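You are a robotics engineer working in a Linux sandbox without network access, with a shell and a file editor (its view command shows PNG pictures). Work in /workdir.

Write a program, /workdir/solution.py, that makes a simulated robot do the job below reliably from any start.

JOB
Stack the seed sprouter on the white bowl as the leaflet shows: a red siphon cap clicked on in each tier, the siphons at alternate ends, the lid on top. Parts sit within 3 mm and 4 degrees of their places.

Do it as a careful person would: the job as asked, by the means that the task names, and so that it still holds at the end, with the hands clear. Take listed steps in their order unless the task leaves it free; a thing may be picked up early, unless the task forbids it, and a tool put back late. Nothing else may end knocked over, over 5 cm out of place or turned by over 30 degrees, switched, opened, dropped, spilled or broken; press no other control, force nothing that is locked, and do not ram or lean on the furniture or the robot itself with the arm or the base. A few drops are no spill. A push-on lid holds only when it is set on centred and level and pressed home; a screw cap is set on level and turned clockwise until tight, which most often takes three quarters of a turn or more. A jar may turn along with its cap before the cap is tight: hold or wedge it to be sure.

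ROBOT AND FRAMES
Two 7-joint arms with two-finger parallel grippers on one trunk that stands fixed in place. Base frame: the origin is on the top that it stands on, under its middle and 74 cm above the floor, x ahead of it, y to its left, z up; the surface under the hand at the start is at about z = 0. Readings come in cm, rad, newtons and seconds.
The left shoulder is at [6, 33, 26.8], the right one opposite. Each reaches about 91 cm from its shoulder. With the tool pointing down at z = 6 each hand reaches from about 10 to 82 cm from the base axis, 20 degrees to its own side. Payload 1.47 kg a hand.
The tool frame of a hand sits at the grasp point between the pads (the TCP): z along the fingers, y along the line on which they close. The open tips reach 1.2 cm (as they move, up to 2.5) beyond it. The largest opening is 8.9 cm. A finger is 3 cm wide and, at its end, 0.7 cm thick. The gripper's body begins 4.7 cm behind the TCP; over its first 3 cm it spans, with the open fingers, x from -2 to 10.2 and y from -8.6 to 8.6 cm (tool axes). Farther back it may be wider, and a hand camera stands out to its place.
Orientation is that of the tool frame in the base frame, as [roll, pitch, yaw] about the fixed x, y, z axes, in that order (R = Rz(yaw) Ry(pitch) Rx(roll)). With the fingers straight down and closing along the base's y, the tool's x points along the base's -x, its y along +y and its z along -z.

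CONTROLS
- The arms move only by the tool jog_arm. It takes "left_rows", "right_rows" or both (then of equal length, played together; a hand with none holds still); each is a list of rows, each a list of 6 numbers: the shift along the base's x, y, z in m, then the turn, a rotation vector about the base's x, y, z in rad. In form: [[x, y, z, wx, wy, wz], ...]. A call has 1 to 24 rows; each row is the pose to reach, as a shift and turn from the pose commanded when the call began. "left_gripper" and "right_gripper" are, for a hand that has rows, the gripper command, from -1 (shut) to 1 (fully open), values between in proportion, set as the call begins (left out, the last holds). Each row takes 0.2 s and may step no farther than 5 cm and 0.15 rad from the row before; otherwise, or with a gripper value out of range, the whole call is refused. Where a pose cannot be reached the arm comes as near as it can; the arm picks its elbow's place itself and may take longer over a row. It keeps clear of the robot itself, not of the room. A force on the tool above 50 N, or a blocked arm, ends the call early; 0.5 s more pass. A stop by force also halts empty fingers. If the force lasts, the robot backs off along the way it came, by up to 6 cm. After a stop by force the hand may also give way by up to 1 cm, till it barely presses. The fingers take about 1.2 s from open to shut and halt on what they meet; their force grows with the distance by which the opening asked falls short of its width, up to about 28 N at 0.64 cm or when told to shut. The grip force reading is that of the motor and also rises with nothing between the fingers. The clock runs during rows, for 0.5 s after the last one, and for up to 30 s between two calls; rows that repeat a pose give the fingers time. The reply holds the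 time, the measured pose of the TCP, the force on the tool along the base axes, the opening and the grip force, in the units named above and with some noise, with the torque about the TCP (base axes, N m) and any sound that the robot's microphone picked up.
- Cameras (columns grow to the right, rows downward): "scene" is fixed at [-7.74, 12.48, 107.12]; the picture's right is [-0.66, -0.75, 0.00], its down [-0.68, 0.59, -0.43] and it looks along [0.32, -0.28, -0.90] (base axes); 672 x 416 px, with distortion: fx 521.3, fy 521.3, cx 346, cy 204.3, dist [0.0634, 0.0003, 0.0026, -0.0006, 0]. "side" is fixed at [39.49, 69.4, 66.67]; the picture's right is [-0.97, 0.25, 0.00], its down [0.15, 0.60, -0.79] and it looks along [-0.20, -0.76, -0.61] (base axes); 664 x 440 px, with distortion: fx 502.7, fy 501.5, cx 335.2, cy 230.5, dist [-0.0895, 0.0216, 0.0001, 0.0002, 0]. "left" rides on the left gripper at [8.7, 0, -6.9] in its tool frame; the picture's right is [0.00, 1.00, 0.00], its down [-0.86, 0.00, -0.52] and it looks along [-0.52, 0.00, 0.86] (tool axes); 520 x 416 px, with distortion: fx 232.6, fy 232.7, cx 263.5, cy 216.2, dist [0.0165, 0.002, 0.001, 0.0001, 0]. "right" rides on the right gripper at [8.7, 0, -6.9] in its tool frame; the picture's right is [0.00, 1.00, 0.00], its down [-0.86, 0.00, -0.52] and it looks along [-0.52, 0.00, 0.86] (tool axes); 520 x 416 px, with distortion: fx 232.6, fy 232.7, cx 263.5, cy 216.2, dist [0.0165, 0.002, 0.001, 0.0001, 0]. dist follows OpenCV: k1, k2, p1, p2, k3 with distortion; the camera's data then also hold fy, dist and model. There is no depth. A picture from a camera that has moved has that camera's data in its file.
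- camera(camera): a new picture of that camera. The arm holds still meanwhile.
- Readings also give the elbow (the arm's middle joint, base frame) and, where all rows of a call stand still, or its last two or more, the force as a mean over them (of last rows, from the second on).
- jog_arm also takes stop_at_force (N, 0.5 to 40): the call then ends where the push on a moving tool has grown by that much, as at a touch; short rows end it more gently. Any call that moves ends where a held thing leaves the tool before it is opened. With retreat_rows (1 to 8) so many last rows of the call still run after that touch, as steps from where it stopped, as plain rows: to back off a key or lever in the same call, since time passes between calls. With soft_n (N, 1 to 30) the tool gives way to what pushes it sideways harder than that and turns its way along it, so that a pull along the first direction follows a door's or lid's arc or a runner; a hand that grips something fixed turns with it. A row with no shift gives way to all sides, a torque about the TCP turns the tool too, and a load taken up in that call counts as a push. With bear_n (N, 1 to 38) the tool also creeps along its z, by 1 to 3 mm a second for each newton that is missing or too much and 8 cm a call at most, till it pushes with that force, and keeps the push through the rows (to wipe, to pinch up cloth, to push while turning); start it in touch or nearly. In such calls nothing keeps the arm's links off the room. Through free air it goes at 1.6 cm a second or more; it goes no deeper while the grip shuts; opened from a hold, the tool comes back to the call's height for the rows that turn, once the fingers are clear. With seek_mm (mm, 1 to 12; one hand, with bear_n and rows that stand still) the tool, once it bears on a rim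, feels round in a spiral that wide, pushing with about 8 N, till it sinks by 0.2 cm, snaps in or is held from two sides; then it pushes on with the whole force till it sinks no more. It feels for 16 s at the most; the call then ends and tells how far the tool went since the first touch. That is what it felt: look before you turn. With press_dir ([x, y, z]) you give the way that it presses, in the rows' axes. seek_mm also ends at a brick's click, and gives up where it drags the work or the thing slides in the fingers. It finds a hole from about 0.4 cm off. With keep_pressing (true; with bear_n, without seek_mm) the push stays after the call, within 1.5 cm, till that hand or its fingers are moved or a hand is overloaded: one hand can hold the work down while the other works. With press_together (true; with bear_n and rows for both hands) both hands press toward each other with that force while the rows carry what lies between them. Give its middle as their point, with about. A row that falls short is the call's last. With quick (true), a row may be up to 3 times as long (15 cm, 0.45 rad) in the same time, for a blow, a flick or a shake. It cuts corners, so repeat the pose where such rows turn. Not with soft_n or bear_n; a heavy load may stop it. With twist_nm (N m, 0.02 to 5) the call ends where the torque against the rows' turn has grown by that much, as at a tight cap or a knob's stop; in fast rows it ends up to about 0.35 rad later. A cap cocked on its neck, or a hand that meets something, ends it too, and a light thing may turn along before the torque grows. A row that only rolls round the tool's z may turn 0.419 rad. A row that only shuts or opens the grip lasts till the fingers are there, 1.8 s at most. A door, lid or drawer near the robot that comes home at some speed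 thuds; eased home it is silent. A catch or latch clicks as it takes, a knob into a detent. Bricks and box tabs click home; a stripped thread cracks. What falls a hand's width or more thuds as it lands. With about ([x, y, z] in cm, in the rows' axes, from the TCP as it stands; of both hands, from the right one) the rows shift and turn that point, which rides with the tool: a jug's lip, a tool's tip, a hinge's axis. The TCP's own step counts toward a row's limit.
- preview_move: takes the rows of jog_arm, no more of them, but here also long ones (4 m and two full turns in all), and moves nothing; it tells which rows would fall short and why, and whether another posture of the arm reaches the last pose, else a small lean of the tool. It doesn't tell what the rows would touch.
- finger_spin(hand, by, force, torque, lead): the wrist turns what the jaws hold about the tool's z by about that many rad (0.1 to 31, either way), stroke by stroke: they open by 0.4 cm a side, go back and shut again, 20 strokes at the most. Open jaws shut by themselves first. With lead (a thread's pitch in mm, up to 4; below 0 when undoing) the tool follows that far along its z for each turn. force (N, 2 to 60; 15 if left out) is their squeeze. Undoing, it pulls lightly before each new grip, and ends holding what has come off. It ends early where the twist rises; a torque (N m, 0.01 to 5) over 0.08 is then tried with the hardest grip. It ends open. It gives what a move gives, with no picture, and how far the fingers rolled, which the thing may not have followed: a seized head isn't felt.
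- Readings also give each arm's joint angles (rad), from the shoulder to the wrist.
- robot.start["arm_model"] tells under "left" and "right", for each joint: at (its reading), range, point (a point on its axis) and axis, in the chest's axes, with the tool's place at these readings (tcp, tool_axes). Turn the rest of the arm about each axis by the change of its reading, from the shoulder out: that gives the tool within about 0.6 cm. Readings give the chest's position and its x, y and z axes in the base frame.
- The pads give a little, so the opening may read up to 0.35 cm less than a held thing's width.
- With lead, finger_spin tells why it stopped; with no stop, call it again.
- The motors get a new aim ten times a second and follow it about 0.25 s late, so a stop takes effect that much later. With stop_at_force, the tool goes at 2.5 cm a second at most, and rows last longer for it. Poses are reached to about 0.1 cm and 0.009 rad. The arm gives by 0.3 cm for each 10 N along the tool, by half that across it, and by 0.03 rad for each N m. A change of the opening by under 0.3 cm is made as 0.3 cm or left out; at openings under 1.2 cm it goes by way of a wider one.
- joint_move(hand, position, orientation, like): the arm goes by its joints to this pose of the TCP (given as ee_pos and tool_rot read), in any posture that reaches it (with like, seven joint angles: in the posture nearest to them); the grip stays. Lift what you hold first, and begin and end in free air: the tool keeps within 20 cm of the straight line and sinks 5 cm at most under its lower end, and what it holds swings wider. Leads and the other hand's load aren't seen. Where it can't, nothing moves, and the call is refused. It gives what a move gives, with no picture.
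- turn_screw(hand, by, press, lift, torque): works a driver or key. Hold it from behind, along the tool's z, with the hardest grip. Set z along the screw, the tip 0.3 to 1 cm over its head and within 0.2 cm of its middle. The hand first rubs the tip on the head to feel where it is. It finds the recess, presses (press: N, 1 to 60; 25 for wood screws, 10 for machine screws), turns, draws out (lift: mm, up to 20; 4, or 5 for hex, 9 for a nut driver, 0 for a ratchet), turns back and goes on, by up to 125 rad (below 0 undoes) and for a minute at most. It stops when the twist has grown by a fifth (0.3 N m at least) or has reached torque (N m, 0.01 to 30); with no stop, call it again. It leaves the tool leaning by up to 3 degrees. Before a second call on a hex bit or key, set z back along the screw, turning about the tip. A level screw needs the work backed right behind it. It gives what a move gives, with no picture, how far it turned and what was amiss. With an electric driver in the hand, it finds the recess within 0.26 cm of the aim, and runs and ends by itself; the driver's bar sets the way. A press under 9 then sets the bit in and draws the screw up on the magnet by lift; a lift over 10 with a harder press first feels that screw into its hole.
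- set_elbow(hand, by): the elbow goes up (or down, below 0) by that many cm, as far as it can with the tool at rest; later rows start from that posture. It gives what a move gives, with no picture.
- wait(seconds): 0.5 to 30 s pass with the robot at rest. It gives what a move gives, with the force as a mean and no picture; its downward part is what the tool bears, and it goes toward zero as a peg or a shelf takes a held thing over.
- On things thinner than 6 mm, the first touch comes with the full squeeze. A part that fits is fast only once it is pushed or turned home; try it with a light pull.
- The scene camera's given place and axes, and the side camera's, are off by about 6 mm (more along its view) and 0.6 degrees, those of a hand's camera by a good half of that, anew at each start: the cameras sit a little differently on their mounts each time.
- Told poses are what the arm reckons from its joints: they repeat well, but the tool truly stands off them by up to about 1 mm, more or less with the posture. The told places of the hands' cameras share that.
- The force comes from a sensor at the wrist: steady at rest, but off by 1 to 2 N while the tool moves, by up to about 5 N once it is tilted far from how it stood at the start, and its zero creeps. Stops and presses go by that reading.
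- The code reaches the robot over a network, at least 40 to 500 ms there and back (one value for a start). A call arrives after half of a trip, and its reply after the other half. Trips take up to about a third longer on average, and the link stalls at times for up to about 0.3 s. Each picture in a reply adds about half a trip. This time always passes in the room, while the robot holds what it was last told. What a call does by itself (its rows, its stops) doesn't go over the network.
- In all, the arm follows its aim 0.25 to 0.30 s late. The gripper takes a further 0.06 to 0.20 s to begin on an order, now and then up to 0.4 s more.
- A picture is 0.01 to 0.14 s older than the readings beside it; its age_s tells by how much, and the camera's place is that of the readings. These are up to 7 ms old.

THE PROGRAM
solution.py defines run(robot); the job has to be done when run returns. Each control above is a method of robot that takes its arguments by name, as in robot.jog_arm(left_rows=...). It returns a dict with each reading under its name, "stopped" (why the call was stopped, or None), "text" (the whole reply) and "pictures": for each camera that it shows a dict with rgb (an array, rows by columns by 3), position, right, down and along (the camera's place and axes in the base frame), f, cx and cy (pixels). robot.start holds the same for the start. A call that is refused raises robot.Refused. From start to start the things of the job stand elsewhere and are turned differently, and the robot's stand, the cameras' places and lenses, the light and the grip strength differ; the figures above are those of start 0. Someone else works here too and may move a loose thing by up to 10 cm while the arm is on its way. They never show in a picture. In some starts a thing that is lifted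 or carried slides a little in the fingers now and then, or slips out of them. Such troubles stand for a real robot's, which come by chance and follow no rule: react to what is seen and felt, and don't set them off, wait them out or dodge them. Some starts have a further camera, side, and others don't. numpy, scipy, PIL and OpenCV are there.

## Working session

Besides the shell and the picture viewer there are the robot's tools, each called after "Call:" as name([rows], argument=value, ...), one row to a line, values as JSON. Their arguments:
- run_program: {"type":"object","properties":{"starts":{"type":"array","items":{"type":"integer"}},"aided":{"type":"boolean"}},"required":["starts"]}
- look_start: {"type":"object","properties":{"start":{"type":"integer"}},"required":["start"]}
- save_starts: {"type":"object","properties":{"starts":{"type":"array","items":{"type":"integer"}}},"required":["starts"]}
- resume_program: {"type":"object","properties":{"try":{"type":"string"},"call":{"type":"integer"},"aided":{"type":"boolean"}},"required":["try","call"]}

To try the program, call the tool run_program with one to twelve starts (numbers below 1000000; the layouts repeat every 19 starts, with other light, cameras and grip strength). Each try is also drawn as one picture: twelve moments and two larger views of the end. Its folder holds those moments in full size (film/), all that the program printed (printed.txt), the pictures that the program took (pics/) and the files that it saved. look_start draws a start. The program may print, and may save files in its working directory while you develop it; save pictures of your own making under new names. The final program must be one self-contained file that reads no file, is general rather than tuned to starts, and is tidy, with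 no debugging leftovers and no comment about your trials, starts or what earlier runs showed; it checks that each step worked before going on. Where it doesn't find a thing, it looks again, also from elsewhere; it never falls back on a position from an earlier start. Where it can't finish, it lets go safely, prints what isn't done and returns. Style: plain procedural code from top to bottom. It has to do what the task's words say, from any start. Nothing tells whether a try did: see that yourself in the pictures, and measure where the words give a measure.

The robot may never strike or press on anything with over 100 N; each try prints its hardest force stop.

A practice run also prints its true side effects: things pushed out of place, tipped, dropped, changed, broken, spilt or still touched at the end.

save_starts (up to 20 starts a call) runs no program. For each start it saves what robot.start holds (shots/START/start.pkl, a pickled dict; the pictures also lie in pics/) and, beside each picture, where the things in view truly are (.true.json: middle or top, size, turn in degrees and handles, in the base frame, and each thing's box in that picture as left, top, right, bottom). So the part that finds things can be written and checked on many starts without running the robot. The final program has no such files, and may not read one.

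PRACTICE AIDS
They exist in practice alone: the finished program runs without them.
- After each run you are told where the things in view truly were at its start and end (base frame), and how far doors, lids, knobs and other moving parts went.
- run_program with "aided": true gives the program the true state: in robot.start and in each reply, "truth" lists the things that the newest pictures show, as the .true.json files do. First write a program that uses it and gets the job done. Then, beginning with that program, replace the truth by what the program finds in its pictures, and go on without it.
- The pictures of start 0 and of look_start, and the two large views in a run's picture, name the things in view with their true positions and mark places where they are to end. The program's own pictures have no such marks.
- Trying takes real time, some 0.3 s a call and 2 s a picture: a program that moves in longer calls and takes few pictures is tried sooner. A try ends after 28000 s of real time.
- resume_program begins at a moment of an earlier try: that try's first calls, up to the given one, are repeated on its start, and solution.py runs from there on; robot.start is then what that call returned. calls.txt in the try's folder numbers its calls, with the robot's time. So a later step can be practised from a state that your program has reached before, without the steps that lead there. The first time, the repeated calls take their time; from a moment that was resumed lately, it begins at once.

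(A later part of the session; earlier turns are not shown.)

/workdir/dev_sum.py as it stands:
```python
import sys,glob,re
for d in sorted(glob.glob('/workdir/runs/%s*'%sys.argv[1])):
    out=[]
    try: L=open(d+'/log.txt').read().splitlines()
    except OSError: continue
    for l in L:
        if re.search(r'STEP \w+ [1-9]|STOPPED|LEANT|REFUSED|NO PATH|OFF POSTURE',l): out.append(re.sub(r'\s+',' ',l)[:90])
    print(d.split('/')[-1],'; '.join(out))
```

Call:
run_program(starts=[202,207,209,214,215,216,217,219,221,226,227,228])

```text
start 202: the program ran to its end; ended at 633 s after 442 calls; force stops 0; side effects: none; picture: runs/037_start202/film.png
truly, at the start (base frame, cm): drip bowl middle [32.6, 0.1, 2.4], turned 150.0 degrees; sprouting tier middle [35.0, 16.1, 2.9], turned -3.0 degrees; sprouting tier middle [39.1, 31.6, 2.9], turned -92.0 degrees; sprouting tier middle [35.2, -16.0, 2.9], turned 173.0 degrees; sprouter lid middle [34.9, -31.0, 2.4], turned 0.0 degrees; siphon cap middle [22.7, -18.4, 2.0], turned -90.0 degrees; siphon cap middle [22.7, -24.4, 2.0], turned -90.0 degrees; siphon cap middle [19.0, -27.5, 1.2], turned -170.0 degrees; sprouter leaflet middle [56.4, 0.1, 13.3], turned -90.0 degrees; siphon board middle [31.9, -24.4, 0.5], turned -90.0 degrees; tray board middle [35.4, 22.7, 0.5], turned -93.0 degrees
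truly, at the end (base frame, cm): drip bowl middle [32.6, 0.1, 2.4], turned 150.0 degrees; sprouting tier middle [32.6, 0.0, 9.6], turned -29.0 degrees; sprouting tier middle [32.6, 0.0, 13.0], turned 151.0 degrees; sprouting tier middle [32.7, 0.0, 6.2], turned 151.0 degrees; sprouter lid middle [32.6, 0.1, 15.9], turned -29.0 degrees; siphon cap middle [28.5, 2.4, 6.1], turned -119.0 degrees; siphon cap middle [36.8, -2.3, 9.5], turned -30.0 degrees; siphon cap middle [28.4, 2.4, 12.9], turned -178.0 degrees; siphon board middle [31.9, -24.4, 0.5], turned -90.0 degrees; tray board middle [35.4, 22.7, 0.5], turned -93.0 degrees
The sprouter is stacked.
cpu 16.4

start 207: the program ran to its end; ended at 738 s after 506 calls; force stops 0; side effects: none; picture: runs/037_start207/film.png
truly, at the start (base frame, cm): drip bowl middle [34.1, 2.1, 2.4], turned -145.0 degrees; sprouting tier middle [32.4, 21.4, 2.9], turned 160.0 degrees; sprouting tier middle [38.2, 36.2, 2.9], turned -11.0 degrees; sprouting tier middle [35.2, -16.6, 2.9], turned 0.0 degrees; sprouter lid middle [35.7, -32.5, 2.4], turned 146.0 degrees; siphon cap middle [23.2, -11.9, 1.8], turned 41.0 degrees; siphon cap middle [23.0, -23.3, 2.0], turned -90.0 degrees; siphon cap middle [15.0, -27.2, 0.9], turned -174.0 degrees; sprouter leaflet middle [57.5, 4.8, 13.3], turned -90.0 degrees; siphon board middle [32.2, -23.3, 0.5], turned -90.0 degrees; tray board middle [32.5, 25.8, 0.5], turned -97.0 degrees
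truly, at the end (base frame, cm): drip bowl middle [34.1, 2.1, 2.4], turned -145.0 degrees; sprouting tier middle [34.0, 2.0, 9.6], turned 35.0 degrees; sprouting tier middle [34.1, 2.1, 13.0], turned -145.0 degrees; sprouting tier middle [34.1, 2.1, 6.2], turned -145.0 degrees; sprouter lid middle [34.0, 2.1, 15.9], turned -145.0 degrees; siphon cap middle [30.2, -0.7, 6.1], turned -109.0 degrees; siphon cap middle [38.0, 4.8, 9.5], turned -135.0 degrees; siphon cap middle [30.1, -0.7, 12.9], turned -162.0 degrees; tray board middle [32.5, 25.8, 0.5], turned -97.0 degrees; siphon board middle [32.2, -23.3, 0.5], turned -90.0 degrees
The sprouter is stacked.
cpu 24.8

start 209: the program ran to its end; ended at 928 s after 517 calls; force stops 0; side effects: none; picture: runs/037_start209/film.png
truly, at the start (base frame, cm): drip bowl middle [23.4, -9.1, 2.4], turned -172.0 degrees; sprouting tier middle [25.7, 9.5, 2.9], turned -138.0 degrees; sprouting tier middle [34.5, 24.0, 2.9], turned -13.0 degrees; sprouting tier middle [29.9, -27.8, 2.9], turned 0.0 degrees; sprouter lid middle [36.8, -45.2, 2.4], turned -164.0 degrees; siphon cap middle [17.7, -28.4, 2.0], turned -90.0 degrees; siphon cap middle [19.1, -32.2, 1.8], turned 22.0 degrees; siphon cap middle [16.7, -36.2, 1.8], turned 101.0 degrees; sprouter leaflet middle [51.9, -10.0, 13.3], turned -93.0 degrees; siphon board middle [26.9, -34.4, 0.5], turned -90.0 degrees; tray board middle [27.7, 14.5, 0.5], turned -102.0 degrees
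truly, at the end (base frame, cm): drip bowl middle [23.4, -9.1, 2.4], turned -172.0 degrees; sprouting tier middle [23.5, -9.1, 9.6], turned 8.0 degrees; sprouting tier middle [23.5, -9.0, 13.0], turned -172.0 degrees; sprouting tier middle [23.5, -9.1, 6.2], turned -172.0 degrees; sprouter lid middle [23.4, -9.0, 15.9], turned -172.0 degrees; siphon cap middle [18.8, -9.8, 6.1], turned -54.0 degrees; siphon cap middle [18.7, -9.7, 12.9], turned 41.0 degrees; siphon board middle [26.9, -34.4, 0.5], turned -90.0 degrees; sprouter leaflet middle [51.9, -10.0, 13.3], turned -93.0 degrees; tray board middle [27.7, 14.5, 0.5], turned -102.0 degrees
The sprouter is stacked.
cpu 27.1

start 214: the program ran to its end; ended at 613 s after 462 calls; force stops 0; side effects: none; picture: runs/037_start214/film.png
truly, at the start (base frame, cm): drip bowl middle [36.8, 4.9, 2.4], turned -73.0 degrees; sprouting tier middle [33.8, 25.0, 2.9], turned 169.0 degrees; sprouting tier middle [44.7, 39.6, 2.9], turned 170.0 degrees; sprouting tier middle [39.9, -12.8, 2.9], turned 0.0 degrees; sprouter lid middle [42.4, -30.6, 2.4], turned 69.0 degrees; siphon cap middle [27.7, -13.4, 2.0], turned -90.0 degrees; siphon cap middle [30.8, -20.3, 1.8], turned 79.0 degrees; siphon cap middle [22.1, -29.7, 0.8], turned 57.0 degrees; tray board middle [39.1, 30.6, 0.5], turned -100.0 degrees; sprouter leaflet middle [63.2, 1.0, 13.3], turned -91.0 degrees; siphon board middle [36.9, -19.4, 0.5], turned -90.0 degrees
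truly, at the end (base frame, cm): drip bowl middle [36.8, 4.9, 2.4], turned -73.0 degrees; sprouting tier middle [36.9, 4.9, 9.6], turned 107.0 degrees; sprouting tier middle [36.8, 4.9, 13.0], turned -73.0 degrees; sprouting tier middle [36.8, 4.9, 6.2], turned -72.0 degrees; sprouter lid middle [36.9, 4.9, 15.9], turned 107.0 degrees; siphon cap middle [38.3, 0.3, 6.1], turned -114.0 degrees; siphon cap middle [35.4, 9.5, 9.5], turned -90.0 degrees; siphon cap middle [38.2, 0.3, 12.9], turned 96.0 degrees; tray board middle [39.1, 30.6, 0.5], turned -100.0 degrees; siphon board middle [36.9, -19.4, 0.5], turned -90.0 degrees
The sprouter is stacked.
cpu 18.0

start 215: the program ran to its end; ended at 713 s after 491 calls; force stops 0; side effects: none; picture: runs/037_start215/film.png
truly, at the start (base frame, cm): drip bowl middle [33.3, -3.4, 2.4], turned -72.0 degrees; sprouting tier middle [31.9, 18.6, 2.9], turned 10.0 degrees; sprouting tier middle [33.2, 30.3, 2.9], turned 10.0 degrees; sprouting tier middle [39.0, -22.3, 2.9], turned 6.0 degrees; sprouter lid middle [38.7, -41.9, 2.3], turned -16.0 degrees; siphon cap middle [29.0, -23.3, 1.8], turned 41.0 degrees; siphon cap middle [28.0, -28.9, 1.8], turned 22.0 degrees; siphon cap middle [19.5, -39.4, 0.9], turned -34.0 degrees; siphon board middle [36.6, -29.2, 0.5], turned -84.0 degrees; sprouter leaflet middle [62.2, -0.7, 13.3], turned -93.0 degrees; tray board middle [34.4, 23.8, 0.5], turned -80.0 degrees
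truly, at the end (base frame, cm): drip bowl middle [33.3, -3.4, 2.4], turned -72.0 degrees; sprouting tier middle [33.3, -3.3, 9.6], turned 108.0 degrees; sprouting tier middle [33.3, -3.3, 13.0], turned -72.0 degrees; sprouting tier middle [33.3, -3.3, 6.2], turned -73.0 degrees; sprouter lid middle [33.4, -3.4, 15.9], turned 108.0 degrees; siphon cap middle [34.7, -7.9, 6.1], turned -49.0 degrees; siphon cap middle [31.9, 1.3, 9.5], turned 0.0 degrees; siphon cap middle [34.8, -7.9, 12.9], turned -66.0 degrees; siphon board middle [36.6, -29.2, 0.5], turned -84.0 degrees; tray board middle [34.4, 23.8, 0.5], turned -80.0 degrees
The sprouter is stacked.
cpu 23.3

start 216: the program ran to its end; ended at 625 s after 432 calls; force stops 0; side effects: none; picture: runs/037_start216/film.png
truly, at the start (base frame, cm): drip bowl middle [34.5, -4.8, 2.4], turned -89.0 degrees; sprouting tier middle [38.2, 12.5, 2.9], turned 25.0 degrees; sprouting tier middle [32.4, 31.3, 2.9], turned 33.0 degrees; sprouting tier middle [39.9, -22.3, 2.9], turned 2.0 degrees; sprouter lid middle [40.7, -44.1, 2.1], turned -36.0 degrees; siphon cap middle [29.0, -17.4, 1.7], turned 67.0 degrees; siphon cap middle [27.9, -29.3, 2.0], turned -88.0 degrees; siphon cap middle [21.7, -36.1, 0.9], turned 56.0 degrees; sprouter leaflet middle [62.7, 0.7, 13.3], turned -90.0 degrees; siphon board middle [37.1, -29.0, 0.5], turned -88.0 degrees; tray board middle [34.9, 20.0, 0.5], turned -86.0 degrees
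truly, at the end (base frame, cm): drip bowl middle [34.5, -4.8, 2.4], turned -88.0 degrees; sprouting tier middle [34.5, -4.9, 9.6], turned 92.0 degrees; sprouting tier middle [34.4, -4.8, 13.0], turned -88.0 degrees; sprouting tier middle [34.5, -4.8, 6.2], turned -88.0 degrees; sprouter lid middle [34.4, -4.8, 15.9], turned 92.0 degrees; siphon cap middle [34.7, -9.6, 6.1], turned -55.0 degrees; siphon cap middle [34.3, -0.1, 9.5], turned -78.0 degrees; siphon cap middle [34.6, -9.6, 12.9], turned -90.0 degrees; siphon board middle [37.1, -29.0, 0.5], turned -88.0 degrees; tray board middle [34.9, 20.0, 0.5], turned -86.0 degrees
The sprouter is stacked.
cpu 16.8

start 217: the program ran to its end; ended at 1030 s after 683 calls; force stops 0; side effects: none; picture: runs/037_start217/film.png
truly, at the start (base frame, cm): drip bowl middle [26.4, 11.2, 2.4], turned -37.0 degrees; sprouting tier middle [26.9, 28.0, 2.9], turned 0.0 degrees; sprouting tier middle [30.4, 46.3, 2.9], turned -162.0 degrees; sprouting tier middle [30.0, -7.1, 2.9], turned 0.0 degrees; sprouter lid middle [29.6, -23.4, 2.4], turned -55.0 degrees; siphon cap middle [19.3, -1.8, 1.8], turned 57.0 degrees; siphon cap middle [17.8, -13.7, 2.0], turned -90.0 degrees; siphon cap middle [10.7, -23.7, 0.9], turned 44.0 degrees; sprouter leaflet middle [51.0, 11.7, 13.3], turned -92.0 degrees; siphon board middle [27.0, -13.7, 0.5], turned -90.0 degrees; tray board middle [26.9, 34.6, 0.5], turned -90.0 degrees
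truly, at the end (base frame, cm): drip bowl middle [26.4, 11.2, 2.4], turned -37.0 degrees; sprouting tier middle [26.4, 11.1, 9.6], turned 144.0 degrees; sprouting tier middle [26.3, 11.1, 13.0], turned -36.0 degrees; sprouting tier middle [26.4, 11.2, 6.2], turned -36.0 degrees; sprouter lid middle [26.3, 11.1, 15.9], turned -36.0 degrees; siphon cap middle [30.3, 8.3, 6.1], turned -7.0 degrees; siphon cap middle [22.6, 14.0, 9.5], turned -81.0 degrees; siphon cap middle [30.2, 8.3, 12.9], turned -155.0 degrees; tray board middle [26.9, 34.6, 0.5], turned -90.0 degrees; sprouter leaflet middle [51.0, 11.7, 13.3], turned -92.0 degrees; siphon board middle [27.0, -13.7, 0.5], turned -90.0 degrees
The sprouter is stacked.
cpu 29.2

start 219: the program ran to its end; ended at 904 s after 590 calls; force stops 0; side effects: none; picture: runs/037_start219/film.png
truly, at the start (base frame, cm): drip bowl middle [23.8, 5.0, 2.4], turned 103.0 degrees; sprouting tier middle [28.6, 21.7, 2.9], turned 4.0 degrees; sprouting tier middle [27.6, 34.8, 2.9], turned 4.0 degrees; sprouting tier middle [30.0, -12.6, 2.9], turned -2.0 degrees; sprouter lid middle [32.1, -32.4, 2.3], turned 163.0 degrees; siphon cap middle [17.7, -12.8, 2.0], turned -92.0 degrees; siphon cap middle [18.1, -20.7, 1.8], turned -111.0 degrees; siphon cap middle [10.4, -23.3, 0.9], turned -70.0 degrees; sprouter leaflet middle [51.4, 7.0, 13.3], turned -87.0 degrees; siphon board middle [26.7, -19.1, 0.5], turned -92.0 degrees; tray board middle [28.1, 28.3, 0.5], turned -86.0 degrees
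truly, at the end (base frame, cm): drip bowl middle [23.8, 5.0, 2.4], turned 103.0 degrees; sprouting tier middle [23.8, 5.1, 9.6], turned -78.0 degrees; sprouting tier middle [23.7, 5.1, 13.0], turned 102.0 degrees; sprouting tier middle [23.8, 5.1, 6.2], turned 102.0 degrees; sprouter lid middle [23.7, 5.0, 15.9], turned -78.0 degrees; siphon cap middle [22.7, 9.8, 6.1], turned -176.0 degrees; siphon cap middle [24.7, 0.4, 9.5], turned -110.0 degrees; siphon cap middle [22.7, 9.8, 12.9], turned -108.0 degrees; tray board middle [28.1, 28.3, 0.5], turned -86.0 degrees; siphon board middle [26.7, -19.1, 0.5], turned -92.0 degrees; sprouter leaflet middle [51.4, 7.0, 13.3], turned -87.0 degrees
The sprouter is stacked.
cpu 24.4

start 221: the program ran to its end; ended at 1342 s after 850 calls; force stops 0; side effects: none; picture: runs/037_start221/film.png
truly, at the start (base frame, cm): drip bowl middle [32.6, 0.1, 2.4], turned 150.0 degrees; sprouting tier middle [35.0, 16.1, 2.9], turned -3.0 degrees; sprouting tier middle [39.1, 31.6, 2.9], turned -92.0 degrees; sprouting tier middle [35.2, -16.0, 2.9], turned 173.0 degrees; sprouter lid middle [34.9, -31.0, 2.4], turned 0.0 degrees; siphon cap middle [22.7, -18.4, 2.0], turned -90.0 degrees; siphon cap middle [22.7, -24.4, 2.0], turned -90.0 degrees; siphon cap middle [19.0, -27.5, 1.2], turned -170.0 degrees; sprouter leaflet middle [56.4, 0.1, 13.3], turned -90.0 degrees; tray board middle [35.4, 22.7, 0.5], turned -93.0 degrees; siphon board middle [31.9, -24.4, 0.5], turned -90.0 degrees
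truly, at the end (base frame, cm): drip bowl middle [32.5, -0.1, 2.4], turned 147.0 degrees; sprouting tier middle [32.7, 0.1, 13.0], turned 147.0 degrees; sprouting tier middle [32.7, 0.1, 9.6], turned -33.0 degrees; sprouting tier middle [32.6, 0.0, 6.2], turned 147.0 degrees; sprouter lid middle [34.9, -31.0, 2.4], turned 0.0 degrees; siphon cap middle [28.6, 2.6, 6.1], turned -106.0 degrees; siphon cap middle [36.7, -2.6, 9.5], turned -9.0 degrees; siphon cap middle [28.7, 2.7, 13.0], turned 170.0 degrees; siphon board middle [31.9, -24.4, 0.5], turned -90.0 degrees; tray board middle [35.4, 22.7, 0.5], turned -94.0 degrees
Not done: the cap of tier 3, the lid.
cpu 41.9

start 226: the program ran to its end; ended at 948 s after 602 calls; force stops 0; side effects: none; picture: runs/037_start226/film.png
truly, at the start (base frame, cm): drip bowl middle [34.1, 2.1, 2.4], turned -145.0 degrees; sprouting tier middle [32.4, 21.4, 2.9], turned 160.0 degrees; sprouting tier middle [38.2, 36.2, 2.9], turned -11.0 degrees; sprouting tier middle [35.2, -16.6, 2.9], turned 0.0 degrees; sprouter lid middle [35.7, -32.5, 2.4], turned 146.0 degrees; siphon cap middle [23.2, -11.9, 1.8], turned 41.0 degrees; siphon cap middle [23.0, -23.3, 2.0], turned -90.0 degrees; siphon cap middle [15.0, -27.2, 0.9], turned -174.0 degrees; sprouter leaflet middle [57.5, 4.8, 13.3], turned -90.0 degrees; tray board middle [32.5, 25.8, 0.5], turned -97.0 degrees; siphon board middle [32.2, -23.3, 0.5], turned -90.0 degrees
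truly, at the end (base frame, cm): drip bowl middle [34.1, 2.1, 2.4], turned -145.0 degrees; sprouting tier middle [34.1, 2.0, 9.6], turned 35.0 degrees; sprouting tier middle [34.0, 2.1, 13.0], turned -145.0 degrees; sprouting tier middle [34.1, 2.0, 6.2], turned -145.0 degrees; sprouter lid middle [34.0, 2.1, 15.9], turned -145.0 degrees; siphon cap middle [30.1, -0.7, 6.1], turned -35.0 degrees; siphon cap middle [38.0, 4.8, 9.5], turned -46.0 degrees; siphon cap middle [30.1, -0.7, 12.9], turned 106.0 degrees; tray board middle [32.5, 25.8, 0.5], turned -97.0 degrees; siphon board middle [32.2, -23.3, 0.5], turned -90.0 degrees
The sprouter is stacked.
cpu 30.0

start 227: the program ran to its end; ended at 822 s after 603 calls; force stops 0; side effects: none; picture: runs/037_start227/film.png
truly, at the start (base frame, cm): drip bowl middle [24.8, 7.6, 2.4], turned 94.0 degrees; sprouting tier middle [27.0, 24.6, 2.9], turned -11.0 degrees; sprouting tier middle [29.5, 37.5, 2.9], turned -11.0 degrees; sprouting tier middle [29.9, -12.8, 2.9], turned 0.0 degrees; sprouter lid middle [29.9, -26.0, 2.4], turned 0.0 degrees; siphon cap middle [17.9, -10.3, 1.8], turned -173.0 degrees; siphon cap middle [17.7, -19.4, 2.0], turned -90.0 degrees; siphon cap middle [11.4, -21.1, 0.9], turned -89.0 degrees; siphon board middle [26.9, -19.4, 0.5], turned -90.0 degrees; sprouter leaflet middle [52.6, 9.9, 13.3], turned -90.0 degrees; tray board middle [28.3, 31.0, 0.5], turned -101.0 degrees
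truly, at the end (base frame, cm): drip bowl middle [24.8, 7.6, 2.4], turned 94.0 degrees; sprouting tier middle [24.9, 7.6, 9.6], turned -86.0 degrees; sprouting tier middle [24.9, 7.6, 13.0], turned 93.0 degrees; sprouting tier middle [24.8, 7.7, 6.2], turned 94.0 degrees; sprouter lid middle [24.9, 7.6, 15.9], turned 93.0 degrees; siphon cap middle [24.5, 12.5, 6.1], turned 120.0 degrees; siphon cap middle [25.2, 2.9, 9.5], turned -102.0 degrees; siphon cap middle [24.6, 12.4, 12.9], turned 18.0 degrees; tray board middle [28.3, 31.0, 0.5], turned -101.0 degrees; siphon board middle [26.9, -19.4, 0.5], turned -90.0 degrees; sprouter leaflet middle [52.6, 9.9, 13.3], turned -90.0 degrees
The sprouter is stacked.
cpu 25.9

start 228: the program ran to its end; ended at 787 s after 507 calls; force stops 0; side effects: none; picture: runs/037_start228/film.png
truly, at the start (base frame, cm): drip bowl middle [23.4, -9.1, 2.4], turned -172.0 degrees; sprouting tier middle [25.7, 9.5, 2.9], turned -138.0 degrees; sprouting tier middle [34.6, 24.0, 2.9], turned -13.0 degrees; sprouting tier middle [29.9, -27.8, 2.9], turned 0.0 degrees; sprouter lid middle [36.8, -45.2, 2.4], turned -164.0 degrees; siphon cap middle [17.7, -28.4, 2.0], turned -90.0 degrees; siphon cap middle [19.0, -32.3, 1.8], turned 22.0 degrees; siphon cap middle [16.7, -36.2, 1.8], turned 101.0 degrees; sprouter leaflet middle [51.9, -10.1, 13.3], turned -93.0 degrees; siphon board middle [26.9, -34.4, 0.5], turned -90.0 degrees; tray board middle [27.7, 14.5, 0.5], turned -102.0 degrees
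truly, at the end (base frame, cm): drip bowl middle [23.4, -9.1, 2.4], turned -172.0 degrees; sprouting tier middle [23.5, -9.2, 9.6], turned 8.0 degrees; sprouting tier middle [23.4, -9.3, 13.0], turned -172.0 degrees; sprouting tier middle [23.4, -9.2, 6.2], turned -172.0 degrees; sprouter lid middle [23.4, -9.3, 15.9], turned -172.0 degrees; siphon cap middle [18.6, -9.9, 6.1], turned -87.0 degrees; siphon cap middle [28.2, -8.6, 9.5], turned 49.0 degrees; siphon cap middle [18.7, -10.0, 12.9], turned -37.0 degrees; siphon board middle [26.9, -34.4, 0.5], turned -90.0 degrees; sprouter leaflet middle [51.9, -10.1, 13.3], turned -93.0 degrees; tray board middle [27.7, 14.5, 0.5], turned -102.0 degrees
The sprouter is stacked.
cpu 25.5
```

```bash
cd /workdir && python dev_sum.py 037 | cut -c1-600; grep -E "UNSETTLED|LEANT" runs/037*/log.txt | cut -c1-200; cat dev_log.sh
```

```text
037_start202 
037_start207 
037_start209 
037_start214 
037_start215 
037_start216 
037_start217 [308 457s] STEP stack_tier 1 level 1; [422 624s] STEP fit_siphon 1 level 2
037_start219 
037_start221 [167 269s] STOPPED joint_move stopped (left hand): the held thing left the tool; the comma; [185 298s] STEP stack_tier 1 level 1; [213 337s] STEP stack_tier 2 level 1; [282 448s] STEP stack_tier 3 level 1; [336 529s] STEP stack_tier 4 level 1; [451 713s] STEP stack_tier 1 level 2; [620 987s] STEP fit_siphon 1 level 3; [633 1006s] STEP fit_siphon 2 level 3; [649 1029s] STEP fit_siphon 3 level 3; [688 1092s] STEP fit_siphon 4 level 3; [701 1111s] STEP fit_siphon 5 level 3; [714 1131s] STEP fit_siphon 6 level 3; [730 1153s] STEP fit_siphon 7 level 3; [769 1217s] STEP fit_siphon 8 lev
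037_start226 [138 230s] STOPPED joint_move stopped (right hand): the held thing left the tool; the comm; [159 260s] STEP fit_siphon 1 level 1; [498 785s] STEP fit_siphon 1 level 3
037_start227 
037_start228 
#!/bin/bash
# usage: dev_log.sh rundir [from] [to]
grep -v -e "cap fits" -e "   press " -e " dot side" -e "   bowl " -e " spigot " $(ls runs/$1*/log.txt runs/$1*/printed.txt 2>/dev/null | head -1) | sed -e 's/array(//g' -e 's/  */ /g' -e 's/\(\.[0-9][0-9]\)[0-9]*/\1/g' | cut -c1-${W:-200} | awk -v a=${2:-0} -v b=${3:-99999} '{n=substr($1,2)+0; if (n>=a && n<=b) print}'
```

View /workdir/runs/037_start221/film.png

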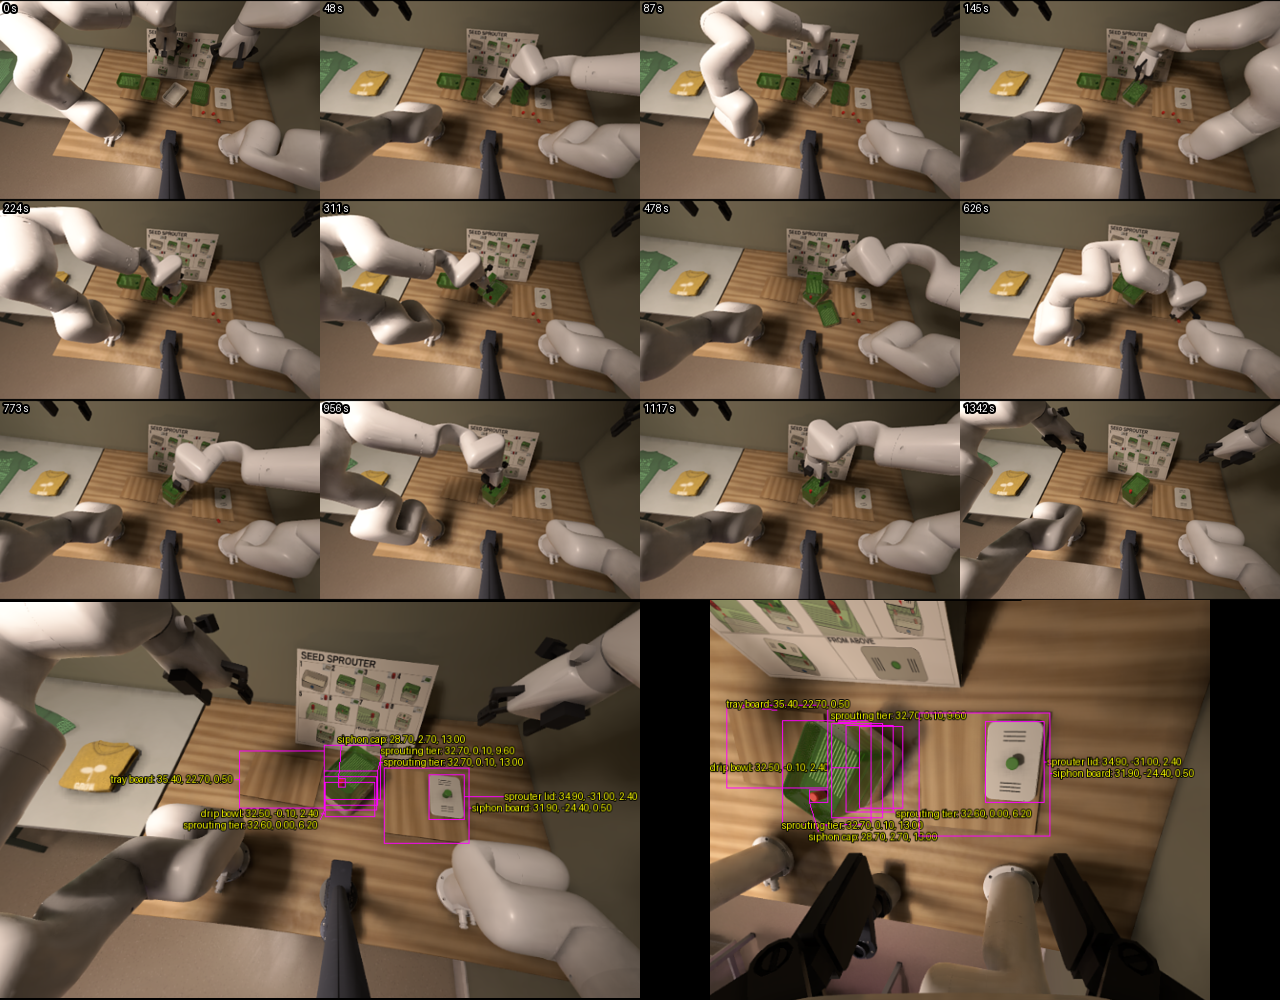

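```bash
cd /workdir && cat src/f_caps.py src/g_run.py
```

```text
# ---------------------------------------------------------------- caps

def cap_height(upward):
    """How high a cap's middle is over its lowest point, given the upward part of its axis."""
    return CAP_RADIUS * np.sqrt(max(1 - upward ** 2, 0)) + CAP_HALF * abs(upward)


def pad_place(axis, leans, aside=0.0, step=0.0):
    """Where in the tool frame to hold a cap so that the finger tips stay off the table, or a step in it, at both leans.

    Also gives how firm that hold is, from 0 to 1.
    """
    tip = tip_reach(2 * CAP_RADIUS)
    x, z = np.meshgrid(np.arange(-2, 2.01, 0.05), tip + np.arange(-1.2, 1.2, 0.05))
    middle = np.stack([x, 0 * x, z], -1).reshape(-1, 3)
    firm = firmness(middle, axis) - (0.3 if aside else 0.02) * np.abs(middle[:, 0] - aside)
    for lean, spare in zip(leans, (0.12 + step, -0.05)):
        up = tool_axes(0, lean)[2]
        firm[tip * up[2] - PAD_HALF * abs(up[0]) - middle @ up + cap_height(axis @ up) < spare] = -1
    return middle[firm.argmax()], firm.max()


def upright_lean(axis):
    """The lean of the tool at which a cap with this axis in the tool frame stands upright."""
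    return np.degrees(np.arctan2(axis[0], -axis[2]))


def turning_grips(cap):
    """Ways to take a cap across its side in order to stand it up, or to turn it halfway there."""
    axis = cap["R"][:, 2]
    heading = heading_of(axis)
    options, holds = [], {}
    for lean in LEANS:
        for yaw in range(0, 360, 30) if abs(axis[2]) > 0.96 else (heading, heading + 180):
            R = tool_axes(yaw, lean)
            standing = upright_lean(axis @ R)
            for cost, then in ((0, round(standing)), (4, round(wrap(standing + 90))), (4, round(wrap(standing - 90)))):
                for aside in (0.0, 0.9, -0.9) if lean == then == 0 else (0.0,):
                    if min(LEANS) <= then <= max(LEANS):
                        key = (lean, then, aside, round(standing))
                        holds[key] = holds.get(key) or pad_place(axis @ R, (lean, then), aside)
                        middle, firm = holds[key]
                        if firm > 0.15:
                            extra = 1 - firm + 2 * abs(aside) + max(-30 - min(lean, then), 0) / 20
                            option = grip(cap, cap["p"] - R @ middle, R, OPEN_GAP["cap"], cost + extra)
                            options.append({**option, "then": then})
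    return options


def carrying_grips(cap):
    """Ways to take a cap anyhow, best across its side or its ends, only to lay it down in a better place."""
    axis = cap["R"][:, 2]
    heading = heading_of(axis)
    options = []
    for lean in LEANS:
        middle = pad_place(np.array([0.0, 1.0, 0.0]), (lean, lean))[0]
        for swing in range(0, 360, 15):
            R = tool_axes(heading + swing, lean)
            across = abs(axis @ R[:, 1])
            cost = abs(lean) / 40 + 8 * across * np.sqrt(max(1 - across ** 2, 0)) + 5.5
            # A cap that lies against something is taken by the edge of the pads.
            for aside in (0, 0.9, -0.9, 1.3, -1.3) if lean == 0 else -np.sign(lean) * np.arange(0, 2.5, 0.3):
                p = cap["p"] - R @ middle + aside * turn("z", heading + swing)[:, 0]
                firm = firmness((cap["p"] - p) @ R, axis @ R)
                if firm > 0.15 or aside == 0:
                    extra = 1 + abs(aside) + 3 * (1 - firm) if aside else 0.0
                    options.append({**grip(cap, p, R, 3.7, cost + extra), "then": lean})
    # Next to a board's edge the finger tips have to stay above the board.
    for lean in (0, -15, 15, -30, 30) if cap["p"][2] < cap_height(axis[2]) + BOARD / 2 else ():
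        for yaw in range(0, 360, 30) if abs(axis[2]) > 0.96 else (heading + 90, heading - 90):
            R = tool_axes(yaw, lean)
            middle, firm = pad_place(axis @ R, (lean, lean), step=BOARD)
            if firm > 0.15:
                options.append({**grip(cap, cap["p"] - R @ middle, R, 3.7, 7.0 + abs(lean) / 15 - firm), "then": lean})
    return options


def set_down_plan(hand, load, lean, cap, spots):
    """On which of these spots to set a cap down at this lean: near by and, if it lies, handy to stand up."""
    axis = tool_axes(0, lean) @ load["R"][:, 2]
    swing = heading_of(axis) if abs(axis[2]) < 0.7 else 0.0
    options = []
    for place, heading, onward in spots:
        R = tool_axes(heading - swing, lean)
        p = place + UP * cap_height(axis[2]) - R @ load["p"]
        cost = np.linalg.norm((place - cap["p"])[:2]) / 20 + (0 if axis[2] > 0.7 else onward if axis[2] > -0.7 else 10)
        options.append({"cost": cost, "route": [(p, R), hover_over(p, R, OPEN_GAP["cap"], load, LOW_HEIGHT)]})
    return choose(hand, options, OPEN_GAP["cap"], spare=[cap])


def cap_spots(cap):
    """Free places and headings to lay a cap on, each with what it then costs to stand the cap up."""
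    spots = [(place["p"], heading, 0.0) for place in free_places("cap", [cap]) or state["places"][:1]
             for heading in range(0, 360, 30)]
    lying = [thing("cap", place + UP * CAP_RADIUS, turn("z", heading) @ turn("y", 90)) for place, heading, _ in spots]
    costs = np.full(len(spots), DETOUR)
    for option in turning_grips(lying[0]) if spots else ():
        poses = [tool_for(goal, option["load"]) for goal in lying]
        routes = [[(p, R), hover_over(p, R, option["gap"], option["load"])] for p, R in poses]
        for hand in HANDS if abs(upright_lean(option["load"]["R"][:, 2]) - option["then"]) < 1 else ():
            down = set_down_plan(hand, option["load"], option["then"], cap, spots)
            if down:
                costs = np.minimum(costs, best_postures(hand, routes, 3.5, None, [cap], -0.5)[0] + down["cost"] + 0.6)
    return [(place, heading, cost) for (place, heading, _), cost in zip(spots, costs)]


def regrasp_plan(cap):
    """The best way to take a cap and set it down nearer to upright."""
    options = [option for option in turning_grips(cap) + carrying_grips(cap) if option["cost"] < np.inf]
    spots, best = cap_spots(cap), None
    for hand in HANDS if options else ():
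        costs, postures = best_postures(hand, [option["route"] for option in options], 3.5, None, [cap], -0.5)
        costs += [option["cost"] + busy_penalty(hand) for option in options]
        onward = {}
        for k in np.argsort(costs):
            if costs[k] + 0.3 > (best["cost"] if best else 1e3):
                break
            option, load = options[k], squared(options[k]["load"])
            key = (option["then"], *np.round(load["R"][:, 2], 1))
            if key not in onward:
                onward[key] = set_down_plan(hand, load, option["then"], cap, spots)
            if onward[key]:
                cost = costs[k] + onward[key]["cost"]
                best = cheapest([best, {**option, "cost": cost, "hand": hand, "posture": postures[k], "spots": spots}])
    return best


def direct_plan(cap, hand):
    """The best way for this hand to take an upright cap from above and bring it to its spigot."""
    if cap["R"][2, 2] < 0.96 or not cap["sure"]:
        return None
    p = cap["p"] + UP * (tip_reach(2 * CAP_RADIUS) - 0.2)
    options = [grip(cap, p, tool_axes(yaw), OPEN_GAP["cap"], busy_penalty(hand)) for yaw in range(0, 360, 15)]
    onward = choose(hand, seat_options(options[0]["load"]), 2 * CAP_RADIUS, spare=[cap])
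    plan = choose(hand, options, OPEN_GAP["cap"], spare=[cap]) if onward else None
    return plan and {**plan, "cost": plan["cost"] + onward["cost"]}


def take_cap(cap, plan):
    """Go over a cap, see that it is still there, and pick it up."""
    hand = plan["hand"]
    if not travel(plan):
        return False
    set_gap(hand, plan["gap"])
    view = take_picture(hand)
    doubt = (0.2, 0.2, 0.08, 0.002, 0.002, 0.03)
    seen = fit([{**view, "free": view["near"]}], cap, doubt, (8, 4, 2, 2), frame=(cap["p"], np.eye(3)))
    log("   cap from hover", seen["p"] - cap["p"], "found", seen["found"], off_truth(seen))
    if seen["found"] < 0.45 or np.linalg.norm(seen["p"] - cap["p"]) > 0.7:
        state["failed"].append((cap["p"], pose(hand)[1], None))
        return False
    cap.update(p=seen["p"], R=seen["R"])
    return take(cap, plan)


def set_cap_down(hand, lean, spots):
    """Set the held cap down on a free place at this lean of the tool; gives the cap as it should then be."""
    plan = set_down_plan(hand, state["load"][hand], lean, held(hand), spots)
    if not (plan and travel(plan) and holding(hand)):
        return None
    p, R = plan["route"][0]
    short = lower(hand, p - UP * 0.6, R, touch=3.0) - 0.6
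    log("  set down", short, opening(hand))
    if not holding(hand) or short > 1.0:
        return None
    rise(hand, 0.05)
    cap = held(hand)
    let_go(hand)
    state["caps"].append(cap)
    return cap


def set_on_spigot(hand):
    """Slip the held cap over the top tier's spigot and let go of it there."""
    state["heard"] = ""
    for nudge in NUDGES:
        seat = bring_to_stack(hand)
        if seat is None:
            break
        seat["p"][:2] += nudge
        p, R = tool_for(seat, state["load"][hand])
        settle(hand, p + UP * 3.0, R)
        if holding(hand) and not jog(hand, p + UP * 1.7, R, pace=0.15, stop_at_force=3.5):
            lower(hand, p - UP * 0.4, R)
        log("  cap touch", pose(hand)[0] - p, force(hand))
        # A cap that has only brushed the spigot slides on at the next push.
        if holding(hand) and 0.6 < pose(hand)[0][2] - p[2] < 1.7:
            lower(hand, p - UP * 0.2, R, touch=5.0)
            log("  cap again", pose(hand)[0] - p, force(hand))
        if not holding(hand):
            break
        if pose(hand)[0][2] - p[2] < 0.75:
            let_go(hand)
            return True
        rise(hand, 3.0)
    return False


def on_spigot(cap):
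    where = (cap["p"] - stack_top()["p"]) @ stack_top()["R"]
    return np.linalg.norm((where - SPIGOT)[:2]) < 0.45 and where[2] > SPIGOT[2]


def cap_in_tier(view):
    """The cap that a picture shows in the top tier, if any; glare may leave too little of its red to go by."""
    top = stack_top()
    for spot in red_spots(view, top["p"][2] - 1.8):
        where = (spot["p"] - top["p"]) @ top["R"]
        log("  cap in tier", where, spot["area"]) if across_outline(where) < 0 else None
        if across_outline(where) < 0 and spot["area"] > 1.2:
            return thing("cap", spot["p"], np.eye(3))
    return None


def check_cap():
    """Look from several sides whether a cap is on the top tier's spigot; one that lies loose in the tier is noted."""
    state.update(capped=False, astray=None)
    for shift in ((0, 0, 0), (0, 7, 0), (0, -7, 0), (0, 0, 10)):
        view = look_down(placed(stack_top(), np.array(shift)), 18)
        cap = cap_in_tier(view) if view and find_stack(view) else None
        if cap and on_spigot(cap):
            state.update(capped=True, astray=None)
            break
        state["astray"] = state["astray"] or cap
    return state["capped"]


def press_cap():
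    """Press the cap on the spigot with the shut finger tips till it clicks home."""
    tips = thing("cap", UP * (tip_reach(0) + CAP_HALF), tool_axes(0))
    options = seat_options(tips)
    plan = cheapest(choose(hand, [{**option, "cost": option["cost"] + busy_penalty(hand)} for option in options], 0.0)
                    for hand in HANDS)
    view = look(plan)
    if not (view and find_stack(view)):
        return
    cap = cap_in_tier(view)
    if cap is None or on_spigot(cap):
        hand = plan["hand"]
        set_gap(hand, 0)
        p, R = tool_for(seats("cap")[plan["way"]], tips)
        if settle(hand, p + UP * 2.0, R) and 0.1 < lower(hand, p - UP * 0.5, R) < 1.4:
            press(hand, 46)
        rise(hand, 5.0, pace=0.8)


def bring_cap(cap):
    """Take a cap, set it down and take it again till it stands upright in the hand; then set it on the spigot.

    Where a cap on the table offers no square grip, the one next to it goes first and makes room.
    """
    hands, passed = HANDS, []
    for _ in range(7):
        if cap is None or not inspect_cap(cap, hands):
            break
        if on_spigot(cap):
            forget(cap)
            return True
        plan = cheapest(direct_plan(cap, hand) for hand in HANDS) or regrasp_plan(cap)
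        log("  cap plan", plan and (plan["hand"], round(plan["cost"], 2), plan.get("then"), plan["load"]["p"], plan["load"]["R"][:, 2], plan["posture"]))
        passed.append(cap)
        beside = [c for c in state["caps"] if np.linalg.norm(c["p"] - cap["p"]) < 8 and not any(c is p for p in passed)]
        if beside and state["astray"] is None and (plan is None or 0.15 < abs(plan["load"]["R"][1, 2]) < 0.98):
            cap, hands = beside[0], HANDS
            continue
        if plan is None or not take_cap(cap, plan):
            break
        if "then" not in plan:
            return set_on_spigot(plan["hand"])
        cap, hands = set_cap_down(plan["hand"], plan["then"], plan["spots"]), [plan["hand"]]
    return False


def fit_siphon(attempt):
    """Set a cap on the top tier's spigot and click it home."""
    caps = sorted(state["caps"], key=lambda cap: np.linalg.norm(cap["p"] - stack_top()["p"]))
    if caps and not state["capped"]:
        state["capped"] = bring_cap(state["astray"] or caps[attempt // 3 % len(caps)])
    if state["capped"] and not clicked():
        press_cap()
    if not (state["capped"] and clicked() and check_cap()):
        return False
    state.update(clicked=state["clicked"] + 1, capped=False, heard="")
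    return True
# ---------------------------------------------------------------- the job

def look_again(kind, attempt):
    """After a failed step: put down what is held and find everything anew; tells whether the step is done after all."""
    for hand in HANDS:
        put_back(hand)
    if kind == "cap":
        check_cap()
    elif kind is not None and check_top(kind, attempt, max(HANDS, key=busy_penalty)):
        return True
    if attempt % 4 == 3 or not survey():
        survey(thorough=True)
    if state["astray"] is not None:
        astray = state["astray"]
        for item in obstacles():
            if item["kind"] == kind and np.linalg.norm((item["p"] - astray["p"])[:2]) < (2 if kind == "cap" else 7):
                forget(item)
        if kind == "lid":
            state["lid"] = astray
        else:
            state[kind + "s"].append(astray)
    return False


def succeeds(action, *arguments):
    """An action has also failed where the robot refuses a call, or where a picture holds too little to compute with."""
    try:
        return action(*arguments)
    except (state["robot"].Refused, ValueError) as trouble:
        print("An action was broken off:", trouble)
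        return False


def persist(step, kind, tries):
    """Try a step till it is seen to have worked."""
    for attempt in range(tries):
        log("STEP", step.__name__, attempt, "level", state["level"])
        if succeeds(step, attempt) or succeeds(look_again, kind, attempt):
            state["astray"] = None
            return True
    return False


def get_ready(attempt):
    """Find the parts, learn how the hand cameras sit, and see which way round the bowl stands."""
    if attempt == 0 and not survey():
        return False
    for hand in HANDS:
        if state["bowl"] is None or not (state["mount"][hand].any() or calibrate(hand)):
            return False
    log("dot", state["dot"])
    if state["dot"] < 0:
        state["bowl"]["R"] = state["bowl"]["R"] @ turn("z", 180)
    return True


def withdraw(hand):
    """Set down what the hand may still hold and take it clear of the work."""
    put_back(hand)
    return go_to(hand, LOOKOUT)


def run(robot):
    state.update(
        robot=robot, read=dict(robot.start), heard="", load={hand: None for hand in HANDS}, taken=None,
        # the cameras: the wood's colour in each, and how each sits off its told place
        wood={}, mount={hand: np.zeros(6) for hand in HANDS},
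        # the things; astray is one that lies unseated on the stack, places are where tiers and lid have stood
        bowl=None, leaflet=None, lid=None, tiers=[], caps=[], astray=None, places=[],
        # the stack: tiers on it, caps clicked home, a cap on the top spigot, its axis, the side of its blue dot
        level=0, clicked=0, capped=False, plumb=None, dot=0.0,
        # grips and postures that did not work
        failed=[], unreached={hand: [] for hand in HANDS})
    # Till the walls are seen, the arms go no farther out than they stand at the start.
    centres, radii = robot_balls("right", joints("right"), WIDE)[:2]
    state.update(front=62.0, side=min(-47.0, (centres[0, :, 1] - radii).min() - 0.5))
    steps = [("finding the parts", get_ready, None, 5)]
    for number in (1, 2, 3):
        steps += [(f"tier {number}", stack_tier, "tier", 8), (f"the cap of tier {number}", fit_siphon, "cap", 12)]
    steps.append(("the lid", close_lid, "lid", 8))
    while steps and persist(*steps[0][1:]):
        steps.pop(0)
    for hand in sorted(HANDS, key=busy_penalty):
        succeeds(withdraw, hand)
    print("Not done: " + ", ".join(step[0] for step in steps) + "." if steps else "The sprouter is stacked.")
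```

```bash
cd /workdir && awk '{n=substr($1,2)+0; if (n>=585 && n<=720) print}' runs/037_start221/log.txt | sed -e 's/array(//g' -e 's/  */ /g' -e 's/\(\.[0-9][0-9]\)[0-9]*/\1/g' | cut -c1-170 | grep -v -e "cap fits" -e "dot side" | head -150
```

```text
[586 940s] lowered [-0.05 0.06 0.02] [ 0. -0.1 -0.4] False
[587 941s] shut 1.63 [-0.1 -0.1 -0.2] [-0.01 0. 2.33]
[593 950s] stack [32.73 0.18 14.97] 146.98 shift [ 0.06 0.04 -0.02] found 1.0 0.02 tilt 0.02 
[599 957s] cap in hand [-0.09 -0. -0.07] found 1.0 
[605 967s] lowered [ 0. -0. 0.38] [-0.1 0. 0.3] True
[605 967s] cap touch [ 0. -0. -0.02] [-0.1 0. 0.3]
[611 975s] stack [32.72 0.17 14.95] 147.05 shift [-0.01 -0.02 -0.02] found 1.0 0.02 tilt 0.02 
[611 975s] cap in tier [ 4.27 0.03 -1.8 ] 1.53
[614 979s] stack [32.7 0.18 14.95] 146.89 shift [-0.02 0.01 -0. ] found 1.0 0.03 tilt 0.04 
[614 979s] cap in tier [ 4.86 0.01 -1.8 ] 2.05
[620 987s] survey ('lid', [ 35.2, -30.9, 1.8]), 0.99) ('tier', [ 35.2, -30.1, 4.9]), 0.51) ('tier', [ 6. , -32.5, 4.9]), 0.43) ('tier', [32.8, 2.3, 4.9]), 0.42) ('tier', 
[620 987s] STEP fit_siphon 1 level 3
[624 994s] stack [32.7 0.12 14.98] 147.03 shift [ 0. -0.06 0.04] found 1.0 0.02 tilt 0.02 
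[624 994s] cap in tier [ 4.33 0. -1.8 ] 1.68
[627 997s] stack [32.7 0.12 14.96] 147.02 shift [-0. 0. -0.02] found 0.96 0.02 tilt 0.06 
[627 997s] cap in tier [ 4.6 0.09 -1.8 ] 1.29
[633 1006s] survey ('lid', [ 35.2, -30.9, 1.8]), 0.99) ('tier', [ 35.6, -30.1, 4.9]), 0.49) ('tier', [33.2, 1.9, 4.9]), 0.43) ('tier', [ 6. , -32.5, 4.9]), 0.42) ('tier',
[633 1006s] STEP fit_siphon 2 level 3
[637 1013s] stack [32.68 0.1 15. ] 147.05 shift [-0.02 -0.02 0.04] found 1.0 0.02 tilt 0.02 
[637 1013s] cap in tier [ 4.28 0. -1.8 ] 1.65
[640 1017s] stack [32.7 0.15 14.98] 146.98 shift [ 0.02 0.05 -0.01] found 0.96 0.02 tilt 0.04 
[640 1017s] cap in tier [ 4.61 0.09 -1.8 ] 1.12
[643 1020s] stack [32.72 0.14 14.99] 147.05 shift [ 0.02 -0.01 0. ] found 0.92 0.03 tilt 0.03 
[643 1020s] cap in tier [ 4.76 0.16 -1.8 ] 2.52
[649 1029s] survey ('lid', [ 35.2, -30.9, 1.8]), 0.99) ('tier', [ 35.6, -30.1, 4.9]), 0.51) ('tier', [ 6. , -32.5, 4.9]), 0.43) ('tier', [33.2, 1.9, 4.9]), 0.43) ('tier',
[649 1029s] STEP fit_siphon 3 level 3
[653 1036s] stack [32.7 0.11 15.01] 147.0 shift [-0.02 -0.04 0.02] found 1.0 0.02 tilt 0.02 
[653 1036s] cap in tier [ 4.3 0.01 -1.8 ] 1.72
[656 1040s] stack [32.72 0.12 14.97] 146.94 shift [ 0.02 0.01 -0.04] found 0.96 0.02 tilt 0.05 
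[656 1040s] cap in tier [ 4.66 0.07 -1.8 ] 1.36
[688 1092s] survey ('lid', [ 35.2, -30.9, 1.8]), 0.99) ('tier', [ 34.8, -30.5, 4.9]), 0.45) ('tier', [33.2, 1.9, 4.9]), 0.42) ('tier', [50.4, 16.7, 4.9]), 0.4) ('tier', [
[688 1092s] STEP fit_siphon 4 level 3
[692 1099s] stack [32.71 0.12 14.98] 147.01 shift [-0.01 0. 0.01] found 1.0 0.02 tilt 0.03 
[692 1099s] cap in tier [ 4.32 0.02 -1.8 ] 1.55
[695 1102s] stack [32.72 0.14 14.97] 147.0 shift [ 0.01 0.02 -0.01] found 0.96 0.02 tilt 0.06 
[695 1102s] cap in tier [ 4.67 0.1 -1.8 ] 1.26
[701 1111s] survey ('lid', [ 35.2, -30.9, 1.8]), 0.99) ('tier', [ 35.6, -30.1, 4.9]), 0.47) ('tier', [ 6. , -32.5, 4.9]), 0.44) ('tier', [33.2, 1.9, 4.9]), 0.43) ('tier',
[701 1111s] STEP fit_siphon 5 level 3
[705 1118s] stack [32.69 0.12 14.99] 147.05 shift [-0.02 -0.02 0.02] found 1.0 0.02 tilt 0.03 
[705 1118s] cap in tier [ 4.32 0.02 -1.8 ] 1.72
[708 1122s] stack [32.71 0.11 14.99] 146.93 shift [ 0.01 -0.01 -0.01] found 0.96 0.02 tilt 0.04 
[708 1122s] cap in tier [ 4.62 0.08 -1.8 ] 1.21
[714 1131s] survey ('lid', [ 35.2, -30.9, 1.8]), 0.99) ('tier', [ 35.6, -30.1, 4.9]), 0.5) ('tier', [33.2, 1.9, 4.9]), 0.43) ('tier', [ 6. , -32.5, 4.9]), 0.42) ('tier', 
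[714 1131s] STEP fit_siphon 6 level 3
[718 1138s] stack [32.68 0.11 15. ] 147.02 shift [-0.03 -0. 0.01] found 1.0 0.02 tilt 0.01 
[718 1138s] cap in tier [ 4.29 0.02 -1.8 ] 1.68
```

```bash
cd /workdir && python dev_pic.py 037_start221:611 037_start221:614 037_start221:627 037_start221:643; grep -n "def red_spots" -A32 src/c_vision.py src/d_look.py | cut -d- -f3- | head -60; grep -n "def red" -A8 src/c_vision.py | head -40
```

```text
037_start221 611 [] [30.51  1.64 23.1 ] 8.88
037_start221 614 [] [30.74  3.55 22.6 ] 8.88
037_start221 627 [] [29.34  2.03 22.6 ] 8.88
037_start221 643 [] [25.53 -3.79 22.64] 8.88
src/c_vision.py:340:def red_spots(view, height):
    """Cap-sized red spots: each with its place at this height, its pixel and its outline."""
    count, labels, stats, centres = cv2.connectedComponentsWithStats(
        ((view["share"]["red"] > 0.7) & (view["free"] > 0)).astype(np.uint8))
    spots = []
    for k in np.flatnonzero(stats[1:count, 4] >= 5) + 1:
        direction = ray(view, centres[k])
        p = eye(view) + direction * (height - eye(view)[2]) / min(direction[2], -0.1)
        area = stats[k, 4] * (in_camera(view, p)[2] / view["focal"][0]) ** 2
        if 0.5 < area < 16 and view["share"]["red"][labels == k].max() > 0.99:
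            hull = cv2.convexHull(np.argwhere(labels == k)[:, ::-1].astype(np.float32))[:, 0]
            spots.append({"p": p, "pixel": hull.min(0) / 2 + hull.max(0) / 2, "hull": hull, "area": area})
    return spots


def fit_cap(views, spots):
    """A cap from its spot in each of two or more pictures, with either end taken for the shut one."""
    across = [np.eye(3) - np.outer(d, d) for d in (ray(view, spot["pixel"]) for view, spot in zip(views, spots))]
    p = np.linalg.solve(sum(across), sum(M @ eye(view) for M, view in zip(across, views)))
    angles = np.linspace(0, 2 * np.pi, 16, endpoint=False)
    ways = np.array([np.cos(angles), np.sin(angles)])

    def misfit(cap):
        gaps = [(project(view, placed(cap, corners("cap"))) @ ways).max(0) - (spot["hull"] @ ways).max(0)
                for view, spot in zip(views, spots)]
        return sum(np.var(gap[:8] + gap[8:]) for gap in gaps)

    caps = []
    for tilts, lean_doubt in (((0,), 0.01), ((90,), 0.01), ((30, 60), 0.3)):
        guesses = [thing("cap", p, turn("z", yaw) @ turn("y", tilt)) for tilt in tilts for yaw in range(0, 360, 12)]
        guess = min(guesses, key=misfit)
        level = (p, turn("z", np.degrees(np.arctan2(-guess["R"][0, 1], guess["R"][1, 1]))))
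        cap = fit(views, guess, (1, 1, 1, 0.01, lean_doubt, 0.5), (4, 3, 2, 2), frame=level)
340:def red_spots(view, height):
341-    """Cap-sized red spots: each with its place at this height, its pixel and its outline."""
342-    count, labels, stats, centres = cv2.connectedComponentsWithStats(
343-        ((view["share"]["red"] > 0.7) & (view["free"] > 0)).astype(np.uint8))
344-    spots = []
345-    for k in np.flatnonzero(stats[1:count, 4] >= 5) + 1:
346-        direction = ray(view, centres[k])
347-        p = eye(view) + direction * (height - eye(view)[2]) / min(direction[2], -0.1)
348-        area = stats[k, 4] * (in_camera(view, p)[2] / view["focal"][0]) ** 2
```

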